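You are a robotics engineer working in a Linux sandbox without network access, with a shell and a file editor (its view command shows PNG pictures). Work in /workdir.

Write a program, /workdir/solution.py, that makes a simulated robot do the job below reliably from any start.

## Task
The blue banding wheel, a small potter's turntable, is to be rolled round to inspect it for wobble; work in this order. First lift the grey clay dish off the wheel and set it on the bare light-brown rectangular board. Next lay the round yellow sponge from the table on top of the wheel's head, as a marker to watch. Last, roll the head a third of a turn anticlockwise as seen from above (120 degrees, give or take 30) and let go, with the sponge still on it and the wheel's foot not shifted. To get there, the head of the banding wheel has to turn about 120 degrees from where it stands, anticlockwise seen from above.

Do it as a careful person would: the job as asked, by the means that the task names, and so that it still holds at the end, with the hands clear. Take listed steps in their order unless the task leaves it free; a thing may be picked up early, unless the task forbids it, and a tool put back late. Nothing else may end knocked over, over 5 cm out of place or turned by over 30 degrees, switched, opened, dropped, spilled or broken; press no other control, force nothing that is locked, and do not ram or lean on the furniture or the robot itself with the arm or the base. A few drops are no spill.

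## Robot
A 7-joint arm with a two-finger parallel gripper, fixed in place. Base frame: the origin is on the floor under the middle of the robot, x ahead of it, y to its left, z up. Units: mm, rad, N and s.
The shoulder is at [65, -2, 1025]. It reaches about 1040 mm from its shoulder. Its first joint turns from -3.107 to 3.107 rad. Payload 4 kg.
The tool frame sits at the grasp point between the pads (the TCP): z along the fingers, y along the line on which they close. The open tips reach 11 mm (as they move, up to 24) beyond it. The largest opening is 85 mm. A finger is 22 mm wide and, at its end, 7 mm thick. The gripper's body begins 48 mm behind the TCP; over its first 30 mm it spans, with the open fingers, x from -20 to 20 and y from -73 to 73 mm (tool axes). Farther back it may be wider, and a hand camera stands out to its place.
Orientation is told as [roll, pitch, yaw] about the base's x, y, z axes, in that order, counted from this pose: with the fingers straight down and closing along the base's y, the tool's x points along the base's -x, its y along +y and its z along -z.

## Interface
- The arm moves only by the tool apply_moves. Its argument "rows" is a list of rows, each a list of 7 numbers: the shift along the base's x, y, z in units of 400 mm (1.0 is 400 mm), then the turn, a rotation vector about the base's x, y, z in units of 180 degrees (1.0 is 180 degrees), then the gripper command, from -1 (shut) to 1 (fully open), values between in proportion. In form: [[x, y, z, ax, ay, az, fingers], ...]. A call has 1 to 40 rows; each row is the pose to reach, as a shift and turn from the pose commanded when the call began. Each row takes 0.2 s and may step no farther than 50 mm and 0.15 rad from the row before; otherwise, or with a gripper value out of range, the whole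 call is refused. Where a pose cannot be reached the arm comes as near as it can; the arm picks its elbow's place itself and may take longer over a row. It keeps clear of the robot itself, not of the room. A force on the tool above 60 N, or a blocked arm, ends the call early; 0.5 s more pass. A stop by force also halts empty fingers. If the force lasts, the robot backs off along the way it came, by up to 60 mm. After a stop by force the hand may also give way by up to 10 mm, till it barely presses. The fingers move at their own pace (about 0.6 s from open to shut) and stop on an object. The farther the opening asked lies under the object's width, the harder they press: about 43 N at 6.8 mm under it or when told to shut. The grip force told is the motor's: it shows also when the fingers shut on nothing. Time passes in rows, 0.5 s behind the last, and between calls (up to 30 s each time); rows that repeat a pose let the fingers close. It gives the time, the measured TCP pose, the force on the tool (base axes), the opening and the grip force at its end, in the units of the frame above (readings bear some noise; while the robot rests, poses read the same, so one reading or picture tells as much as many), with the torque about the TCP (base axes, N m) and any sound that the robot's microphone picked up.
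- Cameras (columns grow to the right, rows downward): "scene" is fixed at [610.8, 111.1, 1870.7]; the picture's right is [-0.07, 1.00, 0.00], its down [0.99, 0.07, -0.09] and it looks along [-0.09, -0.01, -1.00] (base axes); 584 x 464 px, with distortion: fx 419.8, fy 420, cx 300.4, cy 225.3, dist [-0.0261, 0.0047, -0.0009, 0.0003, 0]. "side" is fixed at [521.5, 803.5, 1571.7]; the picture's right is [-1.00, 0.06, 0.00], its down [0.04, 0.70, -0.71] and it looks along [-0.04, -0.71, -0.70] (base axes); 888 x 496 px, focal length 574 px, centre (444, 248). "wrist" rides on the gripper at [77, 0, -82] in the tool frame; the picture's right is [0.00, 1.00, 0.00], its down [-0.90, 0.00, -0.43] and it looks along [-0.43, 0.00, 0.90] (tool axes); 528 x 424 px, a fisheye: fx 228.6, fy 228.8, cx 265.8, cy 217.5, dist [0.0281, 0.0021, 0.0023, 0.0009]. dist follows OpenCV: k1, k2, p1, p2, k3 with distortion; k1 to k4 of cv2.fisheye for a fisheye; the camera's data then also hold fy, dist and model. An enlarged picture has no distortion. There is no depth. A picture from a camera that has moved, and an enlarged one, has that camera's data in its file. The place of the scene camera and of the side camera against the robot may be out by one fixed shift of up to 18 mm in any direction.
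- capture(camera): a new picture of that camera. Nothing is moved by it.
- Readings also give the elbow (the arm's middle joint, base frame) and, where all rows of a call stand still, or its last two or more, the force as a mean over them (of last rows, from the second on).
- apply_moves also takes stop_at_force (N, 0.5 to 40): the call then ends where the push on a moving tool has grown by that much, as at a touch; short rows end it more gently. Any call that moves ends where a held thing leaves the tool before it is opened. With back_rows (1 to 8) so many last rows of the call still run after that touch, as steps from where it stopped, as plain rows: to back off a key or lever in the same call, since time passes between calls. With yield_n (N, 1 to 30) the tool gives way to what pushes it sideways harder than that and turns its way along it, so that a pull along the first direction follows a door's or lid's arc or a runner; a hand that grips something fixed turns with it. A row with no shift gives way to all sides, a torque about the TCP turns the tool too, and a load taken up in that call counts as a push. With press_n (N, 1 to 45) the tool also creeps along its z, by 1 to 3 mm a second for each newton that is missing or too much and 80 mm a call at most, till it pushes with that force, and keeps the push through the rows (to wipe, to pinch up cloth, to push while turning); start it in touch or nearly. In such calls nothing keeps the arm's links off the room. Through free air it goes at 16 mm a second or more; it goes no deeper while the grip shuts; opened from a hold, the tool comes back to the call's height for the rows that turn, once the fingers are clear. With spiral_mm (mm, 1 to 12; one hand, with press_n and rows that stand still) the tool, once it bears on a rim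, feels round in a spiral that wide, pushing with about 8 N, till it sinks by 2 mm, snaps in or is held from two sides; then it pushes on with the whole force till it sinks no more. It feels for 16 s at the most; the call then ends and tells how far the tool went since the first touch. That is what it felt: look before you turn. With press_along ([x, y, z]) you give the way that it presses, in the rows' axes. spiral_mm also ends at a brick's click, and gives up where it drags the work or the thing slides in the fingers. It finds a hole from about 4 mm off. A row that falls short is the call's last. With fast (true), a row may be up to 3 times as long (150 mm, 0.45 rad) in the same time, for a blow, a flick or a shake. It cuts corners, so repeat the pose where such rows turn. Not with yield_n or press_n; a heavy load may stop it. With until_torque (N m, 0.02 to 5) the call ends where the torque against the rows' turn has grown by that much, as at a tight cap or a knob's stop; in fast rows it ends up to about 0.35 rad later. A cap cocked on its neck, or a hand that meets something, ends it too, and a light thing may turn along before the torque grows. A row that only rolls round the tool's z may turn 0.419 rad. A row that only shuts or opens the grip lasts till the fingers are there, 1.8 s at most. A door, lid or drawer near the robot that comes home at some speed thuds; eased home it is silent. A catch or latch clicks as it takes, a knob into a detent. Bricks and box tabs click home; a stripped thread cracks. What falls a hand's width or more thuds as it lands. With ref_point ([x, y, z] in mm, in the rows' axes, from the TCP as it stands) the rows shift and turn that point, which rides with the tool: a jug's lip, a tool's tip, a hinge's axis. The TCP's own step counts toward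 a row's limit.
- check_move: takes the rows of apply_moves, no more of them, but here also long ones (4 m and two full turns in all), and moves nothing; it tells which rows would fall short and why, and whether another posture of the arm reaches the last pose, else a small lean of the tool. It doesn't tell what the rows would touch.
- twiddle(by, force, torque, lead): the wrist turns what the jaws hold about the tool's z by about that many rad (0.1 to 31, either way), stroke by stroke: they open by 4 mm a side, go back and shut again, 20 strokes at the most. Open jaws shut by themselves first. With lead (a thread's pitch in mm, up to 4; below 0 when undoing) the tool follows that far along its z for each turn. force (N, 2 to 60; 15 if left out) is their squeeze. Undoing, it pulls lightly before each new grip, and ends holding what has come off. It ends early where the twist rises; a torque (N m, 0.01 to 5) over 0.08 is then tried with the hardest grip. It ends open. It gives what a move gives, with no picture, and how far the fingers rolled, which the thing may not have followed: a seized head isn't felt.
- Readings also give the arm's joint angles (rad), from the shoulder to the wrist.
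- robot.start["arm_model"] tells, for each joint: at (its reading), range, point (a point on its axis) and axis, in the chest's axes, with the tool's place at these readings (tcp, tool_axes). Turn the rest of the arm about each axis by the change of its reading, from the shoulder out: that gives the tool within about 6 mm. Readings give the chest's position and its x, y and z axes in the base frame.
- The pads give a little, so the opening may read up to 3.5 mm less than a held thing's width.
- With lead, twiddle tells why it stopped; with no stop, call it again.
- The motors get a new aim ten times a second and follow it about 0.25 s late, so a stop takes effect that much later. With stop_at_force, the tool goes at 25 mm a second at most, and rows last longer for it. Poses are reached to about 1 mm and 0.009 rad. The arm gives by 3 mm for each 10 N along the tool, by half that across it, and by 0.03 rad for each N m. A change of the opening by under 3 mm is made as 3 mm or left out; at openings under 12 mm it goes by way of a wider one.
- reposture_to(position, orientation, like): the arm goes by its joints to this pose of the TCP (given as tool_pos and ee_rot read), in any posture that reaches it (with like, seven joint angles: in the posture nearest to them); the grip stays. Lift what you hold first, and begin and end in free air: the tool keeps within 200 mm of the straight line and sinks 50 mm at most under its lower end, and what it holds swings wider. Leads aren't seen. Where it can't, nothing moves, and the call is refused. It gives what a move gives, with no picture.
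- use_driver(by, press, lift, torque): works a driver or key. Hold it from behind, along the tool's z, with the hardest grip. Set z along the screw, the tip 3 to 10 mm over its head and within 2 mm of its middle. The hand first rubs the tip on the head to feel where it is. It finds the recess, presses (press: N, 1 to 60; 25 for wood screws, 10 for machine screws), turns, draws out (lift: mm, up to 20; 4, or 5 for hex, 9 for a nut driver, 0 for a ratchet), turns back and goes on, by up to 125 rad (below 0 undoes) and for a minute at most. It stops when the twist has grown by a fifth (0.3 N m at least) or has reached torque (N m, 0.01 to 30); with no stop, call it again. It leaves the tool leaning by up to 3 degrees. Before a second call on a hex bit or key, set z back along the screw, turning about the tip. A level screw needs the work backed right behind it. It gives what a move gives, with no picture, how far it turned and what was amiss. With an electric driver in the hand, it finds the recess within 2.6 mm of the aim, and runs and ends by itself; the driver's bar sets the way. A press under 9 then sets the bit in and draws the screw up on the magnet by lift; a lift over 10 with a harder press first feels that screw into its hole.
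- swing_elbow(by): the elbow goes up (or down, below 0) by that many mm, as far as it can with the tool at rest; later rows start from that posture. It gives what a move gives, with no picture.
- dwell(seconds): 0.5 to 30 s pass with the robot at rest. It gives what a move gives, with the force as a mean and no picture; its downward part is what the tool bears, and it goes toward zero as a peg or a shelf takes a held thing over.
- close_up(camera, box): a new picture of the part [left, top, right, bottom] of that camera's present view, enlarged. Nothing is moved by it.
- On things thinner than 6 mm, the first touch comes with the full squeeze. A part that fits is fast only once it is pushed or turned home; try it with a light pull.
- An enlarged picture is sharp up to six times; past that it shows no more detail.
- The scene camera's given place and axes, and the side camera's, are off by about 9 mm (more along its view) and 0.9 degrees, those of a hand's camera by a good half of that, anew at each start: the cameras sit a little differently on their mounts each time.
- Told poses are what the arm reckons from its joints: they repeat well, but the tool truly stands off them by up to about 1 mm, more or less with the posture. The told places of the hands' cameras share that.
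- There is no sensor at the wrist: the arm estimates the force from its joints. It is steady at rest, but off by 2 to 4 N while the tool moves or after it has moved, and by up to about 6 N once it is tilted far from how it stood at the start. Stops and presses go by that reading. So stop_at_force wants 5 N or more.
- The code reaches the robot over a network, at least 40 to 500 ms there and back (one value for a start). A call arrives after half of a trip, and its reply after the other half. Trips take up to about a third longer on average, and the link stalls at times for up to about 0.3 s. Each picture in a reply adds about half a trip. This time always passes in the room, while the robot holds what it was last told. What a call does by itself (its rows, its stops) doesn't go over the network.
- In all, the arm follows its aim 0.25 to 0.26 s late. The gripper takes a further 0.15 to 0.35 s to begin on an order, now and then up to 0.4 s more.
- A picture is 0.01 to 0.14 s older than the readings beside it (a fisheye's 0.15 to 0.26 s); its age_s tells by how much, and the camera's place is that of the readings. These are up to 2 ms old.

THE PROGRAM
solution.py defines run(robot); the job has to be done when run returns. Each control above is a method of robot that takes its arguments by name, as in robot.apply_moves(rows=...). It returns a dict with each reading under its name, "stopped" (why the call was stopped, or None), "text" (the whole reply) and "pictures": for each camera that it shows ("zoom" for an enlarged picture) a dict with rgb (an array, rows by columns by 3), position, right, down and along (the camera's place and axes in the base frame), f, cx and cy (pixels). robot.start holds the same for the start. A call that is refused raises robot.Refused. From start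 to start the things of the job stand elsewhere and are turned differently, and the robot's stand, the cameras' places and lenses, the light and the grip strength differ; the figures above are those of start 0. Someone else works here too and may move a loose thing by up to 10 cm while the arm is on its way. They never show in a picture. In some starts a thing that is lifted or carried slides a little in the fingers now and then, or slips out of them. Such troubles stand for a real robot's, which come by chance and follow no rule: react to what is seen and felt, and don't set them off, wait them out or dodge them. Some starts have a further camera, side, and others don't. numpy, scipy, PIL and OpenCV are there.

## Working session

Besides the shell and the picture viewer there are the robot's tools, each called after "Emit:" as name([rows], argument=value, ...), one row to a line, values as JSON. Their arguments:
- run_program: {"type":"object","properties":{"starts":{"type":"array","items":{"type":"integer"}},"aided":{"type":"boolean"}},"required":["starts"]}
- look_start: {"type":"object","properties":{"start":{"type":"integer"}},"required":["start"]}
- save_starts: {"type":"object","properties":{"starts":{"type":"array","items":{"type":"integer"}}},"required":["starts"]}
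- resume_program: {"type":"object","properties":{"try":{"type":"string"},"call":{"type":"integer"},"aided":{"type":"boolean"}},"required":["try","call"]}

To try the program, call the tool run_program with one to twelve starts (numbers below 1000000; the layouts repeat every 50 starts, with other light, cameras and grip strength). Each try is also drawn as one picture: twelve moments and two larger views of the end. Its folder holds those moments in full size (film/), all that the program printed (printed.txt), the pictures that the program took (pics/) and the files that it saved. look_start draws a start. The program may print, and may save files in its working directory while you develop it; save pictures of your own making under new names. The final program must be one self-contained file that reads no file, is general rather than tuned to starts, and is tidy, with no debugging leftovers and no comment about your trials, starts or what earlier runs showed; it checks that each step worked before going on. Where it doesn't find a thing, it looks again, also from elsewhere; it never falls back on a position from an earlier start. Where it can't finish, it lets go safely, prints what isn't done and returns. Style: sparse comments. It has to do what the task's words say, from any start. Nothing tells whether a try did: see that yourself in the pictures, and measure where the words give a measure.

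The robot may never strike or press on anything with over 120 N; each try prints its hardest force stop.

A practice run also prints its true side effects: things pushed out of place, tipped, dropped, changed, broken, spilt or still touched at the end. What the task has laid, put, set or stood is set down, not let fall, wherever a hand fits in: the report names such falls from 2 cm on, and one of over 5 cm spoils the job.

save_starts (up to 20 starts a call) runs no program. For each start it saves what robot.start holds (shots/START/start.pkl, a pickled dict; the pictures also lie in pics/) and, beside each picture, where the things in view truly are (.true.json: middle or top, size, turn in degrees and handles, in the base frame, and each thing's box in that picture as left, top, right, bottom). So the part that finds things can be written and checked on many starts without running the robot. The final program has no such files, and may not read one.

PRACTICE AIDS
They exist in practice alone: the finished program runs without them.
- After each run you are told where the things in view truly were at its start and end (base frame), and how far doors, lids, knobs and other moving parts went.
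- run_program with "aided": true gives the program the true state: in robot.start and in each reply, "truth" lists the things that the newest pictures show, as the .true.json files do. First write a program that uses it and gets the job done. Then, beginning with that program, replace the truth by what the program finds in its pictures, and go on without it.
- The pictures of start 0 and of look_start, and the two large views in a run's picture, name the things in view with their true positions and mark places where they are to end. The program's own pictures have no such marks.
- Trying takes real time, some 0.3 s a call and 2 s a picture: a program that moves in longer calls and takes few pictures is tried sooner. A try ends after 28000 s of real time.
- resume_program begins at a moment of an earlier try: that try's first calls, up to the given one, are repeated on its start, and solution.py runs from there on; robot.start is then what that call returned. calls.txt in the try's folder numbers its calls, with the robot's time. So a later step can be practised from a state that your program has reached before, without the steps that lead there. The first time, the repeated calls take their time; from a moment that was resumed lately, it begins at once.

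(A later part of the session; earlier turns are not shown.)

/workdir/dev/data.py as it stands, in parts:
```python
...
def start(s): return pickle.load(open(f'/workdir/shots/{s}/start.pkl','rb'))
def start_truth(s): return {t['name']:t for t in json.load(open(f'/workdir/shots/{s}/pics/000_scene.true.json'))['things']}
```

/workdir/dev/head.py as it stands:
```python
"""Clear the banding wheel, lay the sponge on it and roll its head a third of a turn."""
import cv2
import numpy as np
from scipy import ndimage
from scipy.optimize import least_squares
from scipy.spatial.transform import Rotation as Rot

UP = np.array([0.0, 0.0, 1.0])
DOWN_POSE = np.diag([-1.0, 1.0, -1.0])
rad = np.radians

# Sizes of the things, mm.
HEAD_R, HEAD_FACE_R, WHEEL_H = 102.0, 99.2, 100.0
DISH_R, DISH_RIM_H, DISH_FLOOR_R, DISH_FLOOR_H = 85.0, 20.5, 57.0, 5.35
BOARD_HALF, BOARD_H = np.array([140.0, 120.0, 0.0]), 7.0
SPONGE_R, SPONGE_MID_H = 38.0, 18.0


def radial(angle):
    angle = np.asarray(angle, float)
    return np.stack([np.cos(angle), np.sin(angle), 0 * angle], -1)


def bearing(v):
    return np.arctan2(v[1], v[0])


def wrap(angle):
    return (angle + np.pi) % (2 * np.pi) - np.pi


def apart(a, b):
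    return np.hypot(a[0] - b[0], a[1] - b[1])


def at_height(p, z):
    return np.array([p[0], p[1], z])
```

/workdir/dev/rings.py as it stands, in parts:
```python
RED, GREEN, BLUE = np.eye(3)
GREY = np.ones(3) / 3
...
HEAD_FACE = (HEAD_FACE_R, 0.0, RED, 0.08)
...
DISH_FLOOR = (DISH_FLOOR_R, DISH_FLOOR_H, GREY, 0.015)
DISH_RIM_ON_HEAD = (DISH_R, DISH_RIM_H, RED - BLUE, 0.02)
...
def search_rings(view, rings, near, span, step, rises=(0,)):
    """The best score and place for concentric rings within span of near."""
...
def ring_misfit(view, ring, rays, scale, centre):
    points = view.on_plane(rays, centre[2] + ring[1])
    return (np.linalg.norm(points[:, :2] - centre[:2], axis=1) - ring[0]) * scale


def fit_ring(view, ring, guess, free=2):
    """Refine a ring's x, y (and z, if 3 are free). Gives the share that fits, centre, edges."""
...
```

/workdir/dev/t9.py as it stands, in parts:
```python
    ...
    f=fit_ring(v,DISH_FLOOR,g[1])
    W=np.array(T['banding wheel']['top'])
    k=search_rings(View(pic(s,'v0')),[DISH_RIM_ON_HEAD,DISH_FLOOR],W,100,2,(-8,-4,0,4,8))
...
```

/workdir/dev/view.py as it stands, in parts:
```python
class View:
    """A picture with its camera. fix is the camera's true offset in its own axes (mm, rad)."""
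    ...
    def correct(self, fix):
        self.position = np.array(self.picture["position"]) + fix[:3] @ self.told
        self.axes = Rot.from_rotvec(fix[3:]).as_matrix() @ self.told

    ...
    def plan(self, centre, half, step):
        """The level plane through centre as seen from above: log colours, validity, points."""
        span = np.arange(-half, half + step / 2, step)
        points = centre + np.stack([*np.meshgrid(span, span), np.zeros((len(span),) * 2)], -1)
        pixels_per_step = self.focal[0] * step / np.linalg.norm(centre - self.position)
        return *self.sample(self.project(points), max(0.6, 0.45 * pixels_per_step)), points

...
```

```bash
cd /workdir/dev; cat >> rings.py <<'EOF'


def search_sponge(view, near, span, step):
    """The round yellow patch of the sponge's size on the level of near: centre and width, or None."""
    colours, valid, points = view.plan(near, span + 60, step)
    if not valid.any():
        return None
    colours = colours - np.median(colours[valid], 0) + np.median(colours[valid] @ GREY)
    yellowness = cv2.GaussianBlur(colours @ (GREEN - BLUE), (0, 0), 1.5 / step)
    yellow = valid & (yellowness > 0.3) & (colours @ (RED - GREEN) < 0.6 * yellowness)
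    labels, count = ndimage.label(ndimage.binary_fill_holes(ndimage.binary_opening(yellow, iterations=2)))
    found = []
    for label in range(1, count + 1):
        patch = points[labels == label]
        narrow, wide = 4 * np.sqrt(np.linalg.eigvalsh(np.cov(patch[:, :2].T)))
        solid = len(patch) * step ** 2 / (np.pi / 4 * narrow * wide + 1e-9)
        if 50 < narrow < 110 and wide < 1.6 * narrow and solid > 0.9:
            found.append((abs(narrow - 2 * SPONGE_R), patch.mean(0), narrow, wide))
    return min(found, key=lambda f: f[0])[1:] if found else None
EOF
sed -i "s/W=np.array(T\['banding wheel'\]\['top'\])/W=np.array(start_truth(s)['banding wheel']['top'])/; 3,10d" t9.py; python3 t9.py
cat > t10.py <<'EOF'
for f in ('head','view','rings','data'): exec(open(f'/workdir/dev/{f}.py').read())
np.set_printoptions(precision=0,suppress=True,linewidth=200)
O=pickle.load(open('obs.pkl','rb'))
def calib(s):
    obs=[]
    for t in ('v0','v1','v2'):
        v=View(pic(s,t+'z'))
        _,c,e=fit_ring(v,DISH_FLOOR,O[s,t][0],3); _,c2,e2=fit_ring(v,HEAD_FACE,c,3)
        obs+=[(v,DISH_FLOOR,e),(v,HEAD_FACE,e2)]
    def mis(x):
        out=[]
        for v,ring,e in obs:
            v.correct(x[:6]); out.append(ring_misfit(v,ring,*e,x[6:9] if ring is HEAD_FACE else np.r_[x[9:11],x[8]]))
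        return np.concatenate(out+[x[:6]/[4,4,8,.008,.008,.008]])
    g=least_squares(mis,np.r_[np.zeros(6),c,c[:2]],loss='soft_l1',x_scale='jac')
    print(s,(g.x[6:9]-start_truth(s)['banding wheel']['top']).round(1).tolist(),np.std(g.fun).round(2),end='; ')
    return g.x[:6]
F={s:calib(s) for s in range(13)}; pickle.dump(F,open('fix.pkl','wb')); print()
def f(r,S): return 'none' if r is None else f'{(r[0]-S)[:2]} {r[1]:.0f} {r[2]:.0f}'
for s in range(20):
    S=np.array(start_truth(s)['round sponge']['centre']); P=start(s)['pictures']
    out=[f(search_sponge(View(P[c]),np.array([550,0,798.]),700,3),S) for c in ('scene','side')]
    if s<13:
        for t in ('s0','s1','p4','t4'):
            S=np.array(tru(s,t)['round sponge']['centre'])
            out.append(f(search_sponge(View(pic(s,t),F[s]),S+[20,20,0],130,1),S))
    print(s,' | '.join(out))
EOF
python3 t10.py
```

```text
0 0.78 [-4. -2. -4.] no:0.42 [283. 492. 783.] | g8 0.73 0.70 no:0.22 [6. 8. 0.] 0.91 [6. 8. 0.] | head 0.72 no:0.20 scene 0.80 no:0.33
1 0.74 [ 3. -6. -4.] no:0.35 [241. 318. 783.] | g8 0.65 0.63 no:0.16 [-8.  6.  0.] 0.83 [-7.  4.  0.] | head 0.65 no:0.21 scene 0.79 no:0.28
2 0.77 [19.  7. -4.] no:0.44 [ 922. -171.  783.] | g8 0.61 0.73 no:0.21 [-2.  6.  0.] 0.58 [-1.  6.  0.] | head 0.61 no:0.24 scene 0.76 no:0.28
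3 0.76 [-10.  19.  -4.] no:0.40 [ 955. -258.  783.] | g8 0.65 0.74 no:0.20 [2. 2. 0.] 0.43 [1. 2. 0.] | head 0.68 no:0.24 scene 0.78 no:0.31
4 0.79 [ -7. -11.  -4.] no:0.35 [ 778. -300.  783.] | g8 0.51 0.72 no:0.21 [4. 4. 0.] 0.38 [3. 5. 0.] | head 0.62 no:0.19 scene 0.82 no:0.29
5 0.79 [-10. -12.  -4.] no:0.37 [244. 507. 783.] | g8 0.74 0.62 no:0.19 [0. 0. 0.] 1.00 [-0. -1.  0.] | head 0.74 no:0.25 scene 0.81 no:0.34
6 0.76 [ 0. 22. -4.] no:0.43 [319. 528. 783.] | g8 0.76 0.60 no:0.18 [2. 6. 0.] 1.00 [2. 6. 0.] | head 0.76 no:0.23 scene 0.78 no:0.34
7 0.78 [-9.  0. -4.] no:0.32 [700. 144. 783.] | g8 0.71 0.49 no:0.24 [0. 2. 0.] 0.56 [1. 2. 0.] | head 0.71 no:0.23 scene 0.76 no:0.28
8 0.72 [-19.  13.  -4.] no:0.40 [328. 468. 783.] | g8 0.56 0.43 no:0.20 [-4. 14.  0.] 0.44 [-3. 16.  0.] | head 0.71 no:0.25 scene 0.82 no:0.36
9 0.66 [ 6.  9. -4.] no:0.38 [175. 192. 783.] | g8 0.75 0.70 no:0.18 [0. 6. 0.] 0.97 [0. 5. 0.] | head 0.78 no:0.22 scene 0.77 no:0.25
10 0.80 [-21.  18.  -4.] no:0.34 [226. 420. 783.] | g8 0.75 0.70 no:0.20 [ 2. -2.  0.] 1.00 [ 2. -2.  0.] | head 0.75 no:0.19 scene 0.80 no:0.35
11 0.79 [-9.  4. -4.] no:0.46 [433. 558. 783.] | g8 0.74 0.57 no:0.18 [ 6. -6.  0.] 0.93 [ 5. -6.  0.] | head 0.69 no:0.21 scene 0.79 no:0.33
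12 0.75 [19.  5. -4.] no:0.43 [457. 303. 783.] | g8 0.65 0.71 no:0.21 [0. 2. 0.] 0.51 [-1.  3.  0.] | head 0.75 no:0.25 scene 0.80 no:0.36
0 [-1.9, -1.2, 0.6] 0.19; 1 [1.0, -1.3, -0.9] 0.27; 2 [-1.5, 1.8, -2.0] 0.31; 3 [0.7, 1.3, -0.4] 0.23; 4 [1.0, -1.8, 0.3] 0.55; 5 [-2.2, 0.1, -0.6] 0.24; 6 [0.4, 0.9, -0.3] 0.33; 7 [-1.8, -0.6, -0.9] 0.39; 8 [-2.2, 0.1, -0.5] 0.24; 9 [1.6, -0.7, -0.8] 0.19; 10 [-0.8, -0.2, -1.1] 0.23; 11 [1.1, -1.3, -0.4] 0.22; 12 [1.3, -0.7, 0.1] 0.39; 
0 [-5. -6.] 77 82 | [ -7. -25.] 81 104 | [-0.  0.] 77 80 | [-0.  0.] 80 82 | [-1.  1.] 77 82 | [-0. -0.] 76 81
1 [ 6. -6.] 76 78 | [ 26. -27.] 81 107 | [ 3. -1.] 77 79 | [ 1. -1.] 79 80 | [4. 0.] 77 81 | [3. 2.] 76 81
2 [13.  8.] 75 78 | [ 0. 11.] 78 98 | [0. 3.] 77 80 | none | [-1.  4.] 76 80 | [-1.  2.] 76 80
3 [-4. 22.] 77 79 | [  3. -11.] 81 96 | [2. 1.] 76 79 | [3. 1.] 83 84 | [3. 3.] 77 82 | [3. 2.] 77 81
4 [-10.  -5.] 76 82 | [  4. -30.] 78 109 | [1. 0.] 77 80 | [2. 0.] 80 81 | [2. 0.] 77 81 | [3. 0.] 77 81
5 [ -8. -15.] 77 79 | [ 7. -2.] 80 95 | [1. 2.] 77 79 | [1. 1.] 81 81 | [-2.  2.] 77 81 | [-1.  4.] 77 81
6 [ 7. 24.] 78 80 | [-3. -6.] 78 80 | [1. 2.] 77 79 | none | [1. 1.] 77 81 | [2. 1.] 77 81
7 [-9.  0.] 76 78 | [ -8. -13.] 80 92 | [-1.  0.] 77 79 | [-0.  1.] 80 81 | [-0.  2.] 77 81 | [-1.  2.] 77 81
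8 [-18.  12.] 76 78 | [ -2. -26.] 80 114 | [-1.  1.] 77 80 | [-0.  1.] 80 81 | [-1.  1.] 76 81 | [-0.  1.] 76 81
9 [ 3. 10.] 76 81 | [1. 3.] 76 86 | [3. 0.] 77 79 | [3. 0.] 79 80 | [3. 1.] 77 81 | [3. 1.] 77 81
10 [-15.  25.] 76 80 | [  2. -30.] 82 117 | [1. 0.] 77 80 | [ 1. -0.] 79 80 | [0. 2.] 77 82 | [0. 1.] 77 80
11 [-10.   6.] 75 77 | [18.  7.] 79 92 | [ 3. -0.] 77 80 | [ 3. -0.] 82 83 | [3. 0.] 77 81 | [ 3. -0.] 77 81
12 [24. 12.] 78 86 | [17.  5.] 79 90 | [ 3. -0.] 77 79 | [ 3. -0.] 80 81 | [2. 0.] 77 82 | [3. 0.] 77 82
13 [19. -5.] 77 80 | [1. 8.] 78 82
14 [  1. -18.] 77 83 | [-15.  -9.] 81 95
15 [11.  1.] 78 81 | [7. 5.] 77 85
16 [ 6. -5.] 78 82 | [-2. -9.] 78 92
17 [-1.  3.] 78 82 | [1. 8.] 78 80
18 [13. -8.] 76 78 | [ 17. -13.] 80 94
19 [1. 8.] 77 79 | [16. 13.] 79 85
```

```bash
cd /workdir/dev; cat > t11.py <<'EOF'
for f in ('head','view','rings','data'): exec(open(f'/workdir/dev/{f}.py').read())
np.set_printoptions(precision=1,suppress=True,linewidth=200)
F=pickle.load(open('fix.pkl','rb'))
print(start(0)['arm_model']['range'])
for s in range(13):
    W=np.array(start_truth(s)['banding wheel']['top'],float); out=[]
    for t in ('v0','v1','v2','p4','t4'):
        v=View(pic(s,t),F[s]); sc,c=search_rings(v,[HEAD_FACE,HEAD_SIDE],W+[20,30,12],120,2,range(-40,41,5))
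        a,c1,_=fit_ring(v,HEAD_FACE,c,3); b,c2,_=fit_ring(View(pic(s,t+'z'),F[s]),HEAD_FACE,c1,3)
        out.append(f'{sc:.2f} {a:.2f} {b:.2f} {np.linalg.norm(c-W):.0f} {c2-W}')
    v=View(pic(s,'v3'),F[s]); a,c,_=fit_ring(v,DISH_FLOOR,W); a2,c2,_=fit_ring(v,DISH_FLOOR,W+[15,0,0]); a3,c3,_=fit_ring(v,DISH_FLOOR,W+[0,30,0])
    print(s,' | '.join(out),f'v3 {a:.2f}',c-W,f'{a2:.2f} {a3:.2f}')
for s in range(13):
    o=[]
    for t in ('s0','s1','p4','sc0'):
        S=np.array(tru(s,t)['round sponge']['centre']); v=View(pic(s,t),F[s] if t!='sc0' else np.zeros(6))
        col,val,pts=v.plan(S,120,1); y=col@(GREEN-BLUE); d=np.linalg.norm(pts-S,axis=-1)
        o.append(f'{np.percentile(y[d<(30 if t!="sc0" else 10)],3):.2f} {np.median(y[d<10]):.2f} / {np.percentile(y[(d>(55 if t!="sc0" else 80))&val],99):.2f} rg {np.median((col@(RED-GREEN))[d<10]):.2f}')
    print(s,' | '.join(o))
EOF
python3 t11.py; grep -n "gap 7[0-9]\|gap 6[0-9]\|gap 5[0-9]" ../runs/005_start3/printed.txt | cut -c1-170
```

```text
[[-3.05433, 3.05433], [-2.19911, 2.19911], [-3.05433, 3.05433], [0.03491, 2.53073], [-3.05433, 3.05433], [-2.04204, 2.04204], [-3.05433, 3.05433]]
0 0.51 0.97 1.00 3 [-2.  -1.2  0.6] | 0.43 0.64 0.65 4 [-1.8 -1.1  0.4] | 0.40 0.59 0.60 4 [-1.9 -1.1  0.5] | 0.62 0.99 1.00 4 [-2.1 -1.3  0.4] | 0.60 0.99 1.00 4 [-2.  -1.3  0.1] v3 0.72 [-1.5  0.9  0. ] 0.30 0.13
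1 0.61 1.00 1.00 4 [ 1.  -1.4 -1.2] | 0.45 0.63 0.64 4 [ 1.  -1.2 -0.9] | 0.41 0.56 0.60 3 [ 1.1 -1.5 -0.6] | 0.63 0.97 1.00 3 [ 1.  -1.7 -0.8] | 0.63 0.99 1.00 4 [ 1.3 -1.2 -0.3] v3 0.57 [ 2.7 -7.3  0. ] 0.57 0.00
2 0.57 1.00 1.00 4 [-1.5  1.8 -1.7] | 0.46 0.63 0.65 4 [-1.4  1.7 -2. ] | 0.43 0.59 0.61 5 [-1.7  1.9 -2.2] | 0.64 1.00 1.00 4 [-1.6  1.9 -1.8] | 0.64 1.00 1.00 4 [-1.5  1.9 -2. ] v3 0.52 [-2.1 -5.8  0. ] 0.28 0.12
3 0.53 0.98 1.00 4 [ 0.7  1.3 -0.2] | 0.41 0.64 0.64 4 [ 0.7  1.2 -0.2] | 0.36 0.54 0.61 4 [ 0.7  1.5 -0.9] | 0.57 1.00 1.00 4 [ 0.7  1.  -0.3] | 0.60 1.00 1.00 4 [ 0.8  1.3 -0.2] v3 0.74 [1.5 2.5 0. ] 0.33 0.13
4 0.56 1.00 1.00 4 [ 1.3 -1.5  0.4] | 0.42 0.64 0.65 4 [ 1.1 -2.   0.3] | 0.40 0.58 0.61 3 [ 0.5 -1.7 -0.2] | 0.60 1.00 1.00 4 [ 1.  -1.6  0.2] | 0.61 1.00 1.00 4 [ 0.9 -1.7  0.2] v3 0.71 [ 0.8 -1.5  0. ] 0.32 0.13
5 0.51 1.00 1.00 4 [-2.1  0.2 -0.5] | 0.44 0.63 0.64 4 [-2.1  0.1 -0.6] | 0.42 0.58 0.60 4 [-2.3  0.  -0.6] | 0.62 0.99 1.00 4 [-2.1  0.4 -0.4] | 0.61 1.00 1.00 4 [-2.   0.4 -0.9] v3 0.71 [-1.9  0.3  0. ] 0.33 0.12
6 0.48 1.00 1.00 4 [ 0.2  0.8 -0.4] | 0.43 0.63 0.65 4 [ 0.4  1.  -0.4] | 0.40 0.55 0.60 4 [ 0.6  1.  -0.1] | 0.59 1.00 1.00 3 [0.3 1.1 0.5] | 0.59 1.00 1.00 3 [ 0.2  1.7 -1. ] v3 0.73 [0.8 2.  0. ] 0.32 0.10
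7 0.53 0.97 1.00 4 [-1.8 -0.5 -0.6] | 0.43 0.62 0.65 4 [-1.7 -0.7 -1.1] | 0.42 0.56 0.59 4 [-2.1 -0.5 -1.3] | 0.59 1.00 1.00 4 [-1.7 -0.3 -1.3] | 0.62 1.00 1.00 4 [-1.9 -0.3 -0.7] v3 0.63 [-1.2 -1.9  0. ] 0.32 0.12
8 0.57 1.00 1.00 4 [-2.3  0.1 -0.3] | 0.49 0.64 0.65 4 [-2.1  0.1 -0.7] | 0.43 0.58 0.59 4 [-2.3  0.1 -0.6] | 0.66 1.00 1.00 4 [-2.4  0.3 -0.7] | 0.65 1.00 1.00 4 [-2.4  0.1 -0.7] v3 0.74 [-1.6 -0.4  0. ] 0.29 0.14
9 0.54 1.00 1.00 4 [ 1.6 -0.7 -0.7] | 0.45 0.63 0.66 4 [ 1.7 -0.7 -0.7] | 0.43 0.58 0.60 4 [ 1.5 -0.5 -1. ] | 0.62 1.00 1.00 4 [ 1.5 -0.5 -0.8] | 0.62 1.00 1.00 4 [ 1.4 -0.6 -0.8] v3 0.73 [ 2.4 -0.7  0. ] 0.34 0.00
10 0.57 1.00 1.00 3 [-0.7 -0.2 -1. ] | 0.44 0.63 0.63 3 [-0.7 -0.3 -1. ] | 0.41 0.60 0.60 3 [-0.9 -0.2 -1.3] | 0.63 1.00 1.00 3 [-0.7 -0.3 -1.4] | 0.61 1.00 1.00 3 [-0.7 -0.1 -1.3] v3 0.71 [-0.2 -1.2  0. ] 0.35 0.00
11 0.59 0.96 1.00 4 [ 1.  -1.3 -0.3] | 0.45 0.62 0.62 4 [ 1.2 -1.3 -0.6] | 0.44 0.59 0.60 4 [ 1.1 -1.3 -0.4] | 0.67 0.98 1.00 4 [ 0.9 -1.2 -0.5] | 0.66 0.98 1.00 4 [ 1.1 -1.5 -0.6] v3 0.66 [ 1.3 -0.9  0. ] 0.68 0.11
12 0.60 1.00 1.00 4 [ 1.  -0.9  0. ] | 0.44 0.63 0.61 4 [ 1.3 -0.6  0.3] | 0.40 0.59 0.60 4 [ 1.6 -0.7  0.2] | 0.64 1.00 1.00 4 [ 1.2 -0.7  0.6] | 0.61 1.00 1.00 4 [ 1.4 -0.7  0.3] v3 0.73 [ 2.2 -0.4  0. ] 0.30 0.12
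0 0.57 0.68 / 0.13 rg 0.14 | 0.56 0.68 / 0.15 rg 0.14 | 0.57 0.68 / 0.30 rg 0.14 | 0.59 0.64 / 0.10 rg 0.12
1 0.53 0.63 / 0.21 rg 0.14 | 0.51 0.63 / 0.23 rg 0.15 | 0.52 0.64 / 0.26 rg 0.14 | 0.61 0.64 / 0.19 rg 0.15
2 0.56 0.66 / 0.24 rg 0.14 | 0.54 0.66 / 0.26 rg 0.14 | 0.56 0.67 / 0.31 rg 0.14 | 0.64 0.67 / 0.19 rg 0.14
3 0.50 0.60 / 0.18 rg 0.08 | 0.48 0.60 / 0.20 rg 0.08 | 0.49 0.61 / 0.27 rg 0.08 | 0.61 0.67 / 0.12 rg 0.13
4 0.55 0.67 / 0.11 rg 0.15 | 0.54 0.67 / 0.12 rg 0.15 | 0.55 0.67 / 0.12 rg 0.15 | 0.58 0.67 / 0.14 rg 0.18
5 0.54 0.64 / 0.25 rg 0.12 | 0.52 0.64 / 0.15 rg 0.13 | 0.54 0.64 / 0.31 rg 0.12 | 0.57 0.66 / 0.25 rg 0.14
6 0.52 0.63 / 0.23 rg 0.09 | 0.51 0.63 / 0.25 rg 0.12 | 0.52 0.64 / 0.28 rg 0.11 | 0.65 0.70 / 0.17 rg 0.17
7 0.54 0.64 / 0.10 rg 0.13 | 0.52 0.65 / 0.11 rg 0.13 | 0.53 0.65 / 0.27 rg 0.13 | 0.52 0.61 / 0.09 rg 0.15
8 0.61 0.72 / 0.30 rg 0.19 | 0.59 0.71 / 0.32 rg 0.19 | 0.61 0.72 / 0.38 rg 0.19 | 0.64 0.72 / 0.23 rg 0.20
9 0.51 0.62 / 0.08 rg 0.13 | 0.49 0.62 / 0.10 rg 0.14 | 0.51 0.63 / 0.21 rg 0.13 | 0.58 0.62 / 0.08 rg 0.11
10 0.57 0.68 / 0.12 rg 0.14 | 0.56 0.68 / 0.14 rg 0.13 | 0.56 0.68 / 0.31 rg 0.13 | 0.59 0.74 / 0.15 rg 0.16
11 0.56 0.67 / 0.24 rg 0.18 | 0.54 0.67 / 0.26 rg 0.19 | 0.55 0.68 / 0.30 rg 0.19 | 0.54 0.63 / 0.22 rg 0.15
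12 0.61 0.73 / 0.16 rg 0.17 | 0.59 0.72 / 0.18 rg 0.18 | 0.60 0.72 / 0.32 rg 0.17 | 0.61 0.74 / 0.15 rg 0.16
42:go t 67.5 pos [876.1, -119.2, 803.6] rot [0.0, 0.702, 2.993] F [0.5, 0.4, 1.1] T [0.08, 0.04, -0.12] gap 70.8 1.1 q [-0.14, 1.077, 0.016, 1.121, -0.031, 0.244, 0.019] 
43:go t 69.4 pos [875.9, -119.2, 803.8] rot [0.0, 0.702, 2.993] F [0.3, 0.5, 1.4] T [0.08, 0.04, -0.12] gap 62.0 2.4 q [-0.14, 1.077, 0.016, 1.121, -0.031, 0.244, 0.019] 
44:go t 71.6 pos [875.8, -119.1, 803.4] rot [0.0, 0.703, 2.993] F [1.2, 0.5, 1.4] T [0.04, 0.28, 0.0] gap 56.4 4.2 q [-0.138, 1.077, 0.016, 1.124, -0.031, 0.239, 0.019] s
46:go t 74.1 pos [876.4, -119.4, 942.9] rot [0.009, 0.693, 3.005] F [1.8, 0.0, 0.6] T [0.21, 0.42, 0.03] gap 56.4 3.9 q [-0.138, 0.904, 0.019, 1.005, -0.024, 0.539, 0.023
48:go t 78.6 pos [813.1, 299.5, 943.0] rot [-0.002, 0.693, -2.742] F [0.3, -0.6, 0.2] T [0.35, 0.24, 0.03] gap 56.4 3.7 q [0.339, 0.869, -0.066, 1.082, 0.051, 0.497, 0.00
50:go t 81.7 pos [811.6, 300.8, 904.2] rot [-0.003, 0.703, -2.742] F [1.1, 0.6, 1.8] T [0.07, 0.23, -0.15] gap 56.4 4.0 q [0.34, 0.906, -0.063, 1.145, 0.052, 0.389, -0.00
```

```bash
cd /workdir/dev; python3 - <<'EOF'
s=open('rings.py').read()
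i=s.index('def search_sponge')
s=s[:i]+'''def search_sponge(view, near, span, step):
    """The centre and width of a round yellow patch of the sponge's size on near's level, or None."""
    colours, valid, points = view.plan(near, span + 60, step)
    yellowness = cv2.GaussianBlur(colours @ (GREEN - BLUE), (0, 0), 1.5 / step)
    for least in (0.42, 0.5, 0.34):
        yellow = valid & (yellowness > least) & (colours @ (RED - GREEN) < 0.7 * yellowness)
        labels, count = ndimage.label(ndimage.binary_fill_holes(ndimage.binary_opening(yellow, iterations=2)))
        found = []
        for label in range(1, count + 1):
            patch = points[labels == label]
            narrow, wide = 4 * np.sqrt(np.abs(np.linalg.eigvalsh(np.cov(patch[:, :2].T))))
            solid = len(patch) * step ** 2 > 0.9 * np.pi / 4 * narrow * wide
            if solid and 45 < narrow < 130 and wide < 1.9 * narrow:
                found.append((patch.mean(0), narrow, abs(narrow - SPONGE_WIDTH) + (wide - narrow) / 2))
        if found:
            return min(found, key=lambda f: f[2])[:2]
    return None
'''
open('rings.py','w').write(s)
s=open('head.py').read()
s=s.replace("SPONGE_R, SPONGE_MID_H = 38.0, 18.0","SPONGE_WIDTH, SPONGE_MID_H = 77.0, 18.0")
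open('head.py','w').write(s)
EOF
cat > t12.py <<'EOF'
for f in ('head','view','rings','data'): exec(open(f'/workdir/dev/{f}.py').read())
np.set_printoptions(precision=0,suppress=True,linewidth=200)
F=pickle.load(open('fix.pkl','rb'))
def f(r,S): return 'none' if r is None else f'{(r[0]-S)[:2]} {r[1]:.1f}'
for s in range(20):
    S=np.array(start_truth(s)['round sponge']['centre']); P=start(s)['pictures']; W=np.array(start_truth(s)['banding wheel']['top'],float)
    out=[f(search_sponge(View(P[c]),np.array([550,0,798.]),700,3),S) for c in ('scene','side')]
    if s<13:
        for t in ('s0','s1','p4','t4'):
            S=np.array(tru(s,t)['round sponge']['centre'])
            out.append(f(search_sponge(View(pic(s,t),F[s]),S+[20,20,0],130,1),S))
        out.append('none:'+f(search_sponge(View(pic(s,'sc4')),np.array([550,0,798.]),700,3),S))
        v=View(pic(s,'v3'),F[s]); sc,c=search_rings(v,[DISH_RIM_ON_HEAD,DISH_FLOOR],W,80,2); out.append(f'v3 {sc:.2f} {c-W}')
        sc,c=search_rings(v,[DISH_FLOOR],W,80,2); out.append(f'{sc:.2f} {c-W}')
    print(s,' | '.join(out))
EOF
python3 t12.py
```

```text
0 [-4. -6.] 74.8 | [ -7. -26.] 78.1 | [-0.  0.] 77.1 | [-0.  0.] 78.7 | [-1.  1.] 76.5 | [-0. -0.] 76.6 | none:[ 9. 28.] 80.4 | v3 0.39 [ 0. -6.  0.] | 0.66 [-2.  4.  0.]
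1 [ 6. -6.] 73.7 | [ 26. -27.] 78.8 | [ 3. -1.] 75.8 | [ 1. -1.] 76.7 | [4. 0.] 76.6 | [3. 2.] 75.6 | none:[17. 13.] 80.5 | v3 0.34 [  4. -10.   0.] | 0.60 [  4. -10.   0.]
2 [13.  8.] 73.7 | [-0. 12.] 76.2 | [0. 3.] 76.4 | [0. 3.] 77.5 | [-1.  4.] 75.9 | [-1.  2.] 75.8 | none:none | v3 0.29 [ -8. -16.   0.] | 0.60 [ 0. -6.  0.]
3 [-4. 23.] 73.4 | [  3. -11.] 76.9 | [2. 1.] 75.0 | [3. 1.] 77.0 | [3. 3.] 75.2 | [3. 2.] 75.3 | none:[17. 45.] 80.8 | v3 0.36 [ 2. -2.  0.] | 0.66 [2. 4. 0.]
4 [-10.  -5.] 75.5 | [  5. -30.] 75.3 | [1. 0.] 76.7 | [2. 0.] 78.3 | [2. 1.] 76.3 | [3. 0.] 76.0 | none:[-20. -11.] 82.1 | v3 0.36 [ 2. -6.  0.] | 0.63 [0. 0. 0.]
5 [ -7. -15.] 75.5 | [ 7. -2.] 78.5 | [1. 2.] 76.4 | [0. 1.] 77.7 | [-2.  2.] 75.7 | [-1.  3.] 76.1 | none:[-0. 24.] 81.9 | v3 0.36 [ 0. -4.  0.] | 0.60 [-2.  4.  0.]
6 [ 7. 24.] 75.5 | [-3. -6.] 76.4 | [1. 2.] 75.9 | [2. 2.] 78.2 | [1. 1.] 75.4 | [1. 1.] 75.5 | none:[13. 56.] 82.3 | v3 0.36 [ 2. -4.  0.] | 0.68 [0. 4. 0.]
7 [-9.  0.] 74.0 | [ -8. -13.] 76.7 | [-1.  0.] 76.2 | [-0.  1.] 78.1 | [-0.  2.] 75.8 | [-1.  2.] 76.1 | none:[-5. 43.] 80.1 | v3 0.32 [ 0. -6.  0.] | 0.58 [ 0. -6.  0.]
8 [-18.  12.] 75.7 | [ -2. -26.] 78.9 | [-1.  1.] 77.7 | [-0.  1.] 78.8 | [-1.  1.] 76.9 | [-0.  1.] 77.2 | none:[-8. 38.] 82.9 | v3 0.33 [ 0. -6.  0.] | 0.68 [-2.  0.  0.]
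9 [ 3. 10.] 72.5 | [0. 3.] 75.8 | [3. 0.] 76.1 | [3. 0.] 77.7 | [3. 1.] 75.8 | [3. 1.] 76.0 | none:[2. 4.] 80.8 | v3 0.38 [ 4. -6.  0.] | 0.66 [2. 2. 0.]
10 [-15.  25.] 76.4 | [  2. -30.] 79.1 | [1. 0.] 76.5 | [ 1. -0.] 77.9 | [0. 2.] 76.0 | [0. 1.] 76.3 | none:[-32.  51.] 84.9 | v3 0.37 [ 2. -6.  0.] | 0.64 [-2.  2.  0.]
11 [-10.   6.] 74.6 | [18.  7.] 77.8 | [ 3. -1.] 76.9 | [ 2. -0.] 78.6 | [3. 0.] 76.4 | [ 3. -0.] 76.5 | none:[ 7. 38.] 81.5 | v3 0.31 [ -6. -14.   0.] | 0.62 [0. 2. 0.]
12 [24. 11.] 77.1 | [17.  5.] 78.3 | [ 3. -0.] 77.2 | [ 3. -0.] 79.4 | [2. 0.] 76.6 | [3. 0.] 77.1 | none:[47. 17.] 84.2 | v3 0.35 [ 6. -8.  0.] | 0.66 [2. 0. 0.]
13 [19. -4.] 76.6 | [1. 8.] 78.1
14 [  1. -18.] 75.4 | [-14.  -9.] 78.2
15 [11.  1.] 76.4 | [7. 5.] 76.2
16 [ 6. -5.] 76.6 | [-2. -9.] 76.7
17 [-1.  3.] 76.9 | [1. 8.] 77.6
18 [13. -9.] 73.8 | [ 17. -13.] 79.1
19 [1. 8.] 76.8 | [16. 13.] 78.9
```

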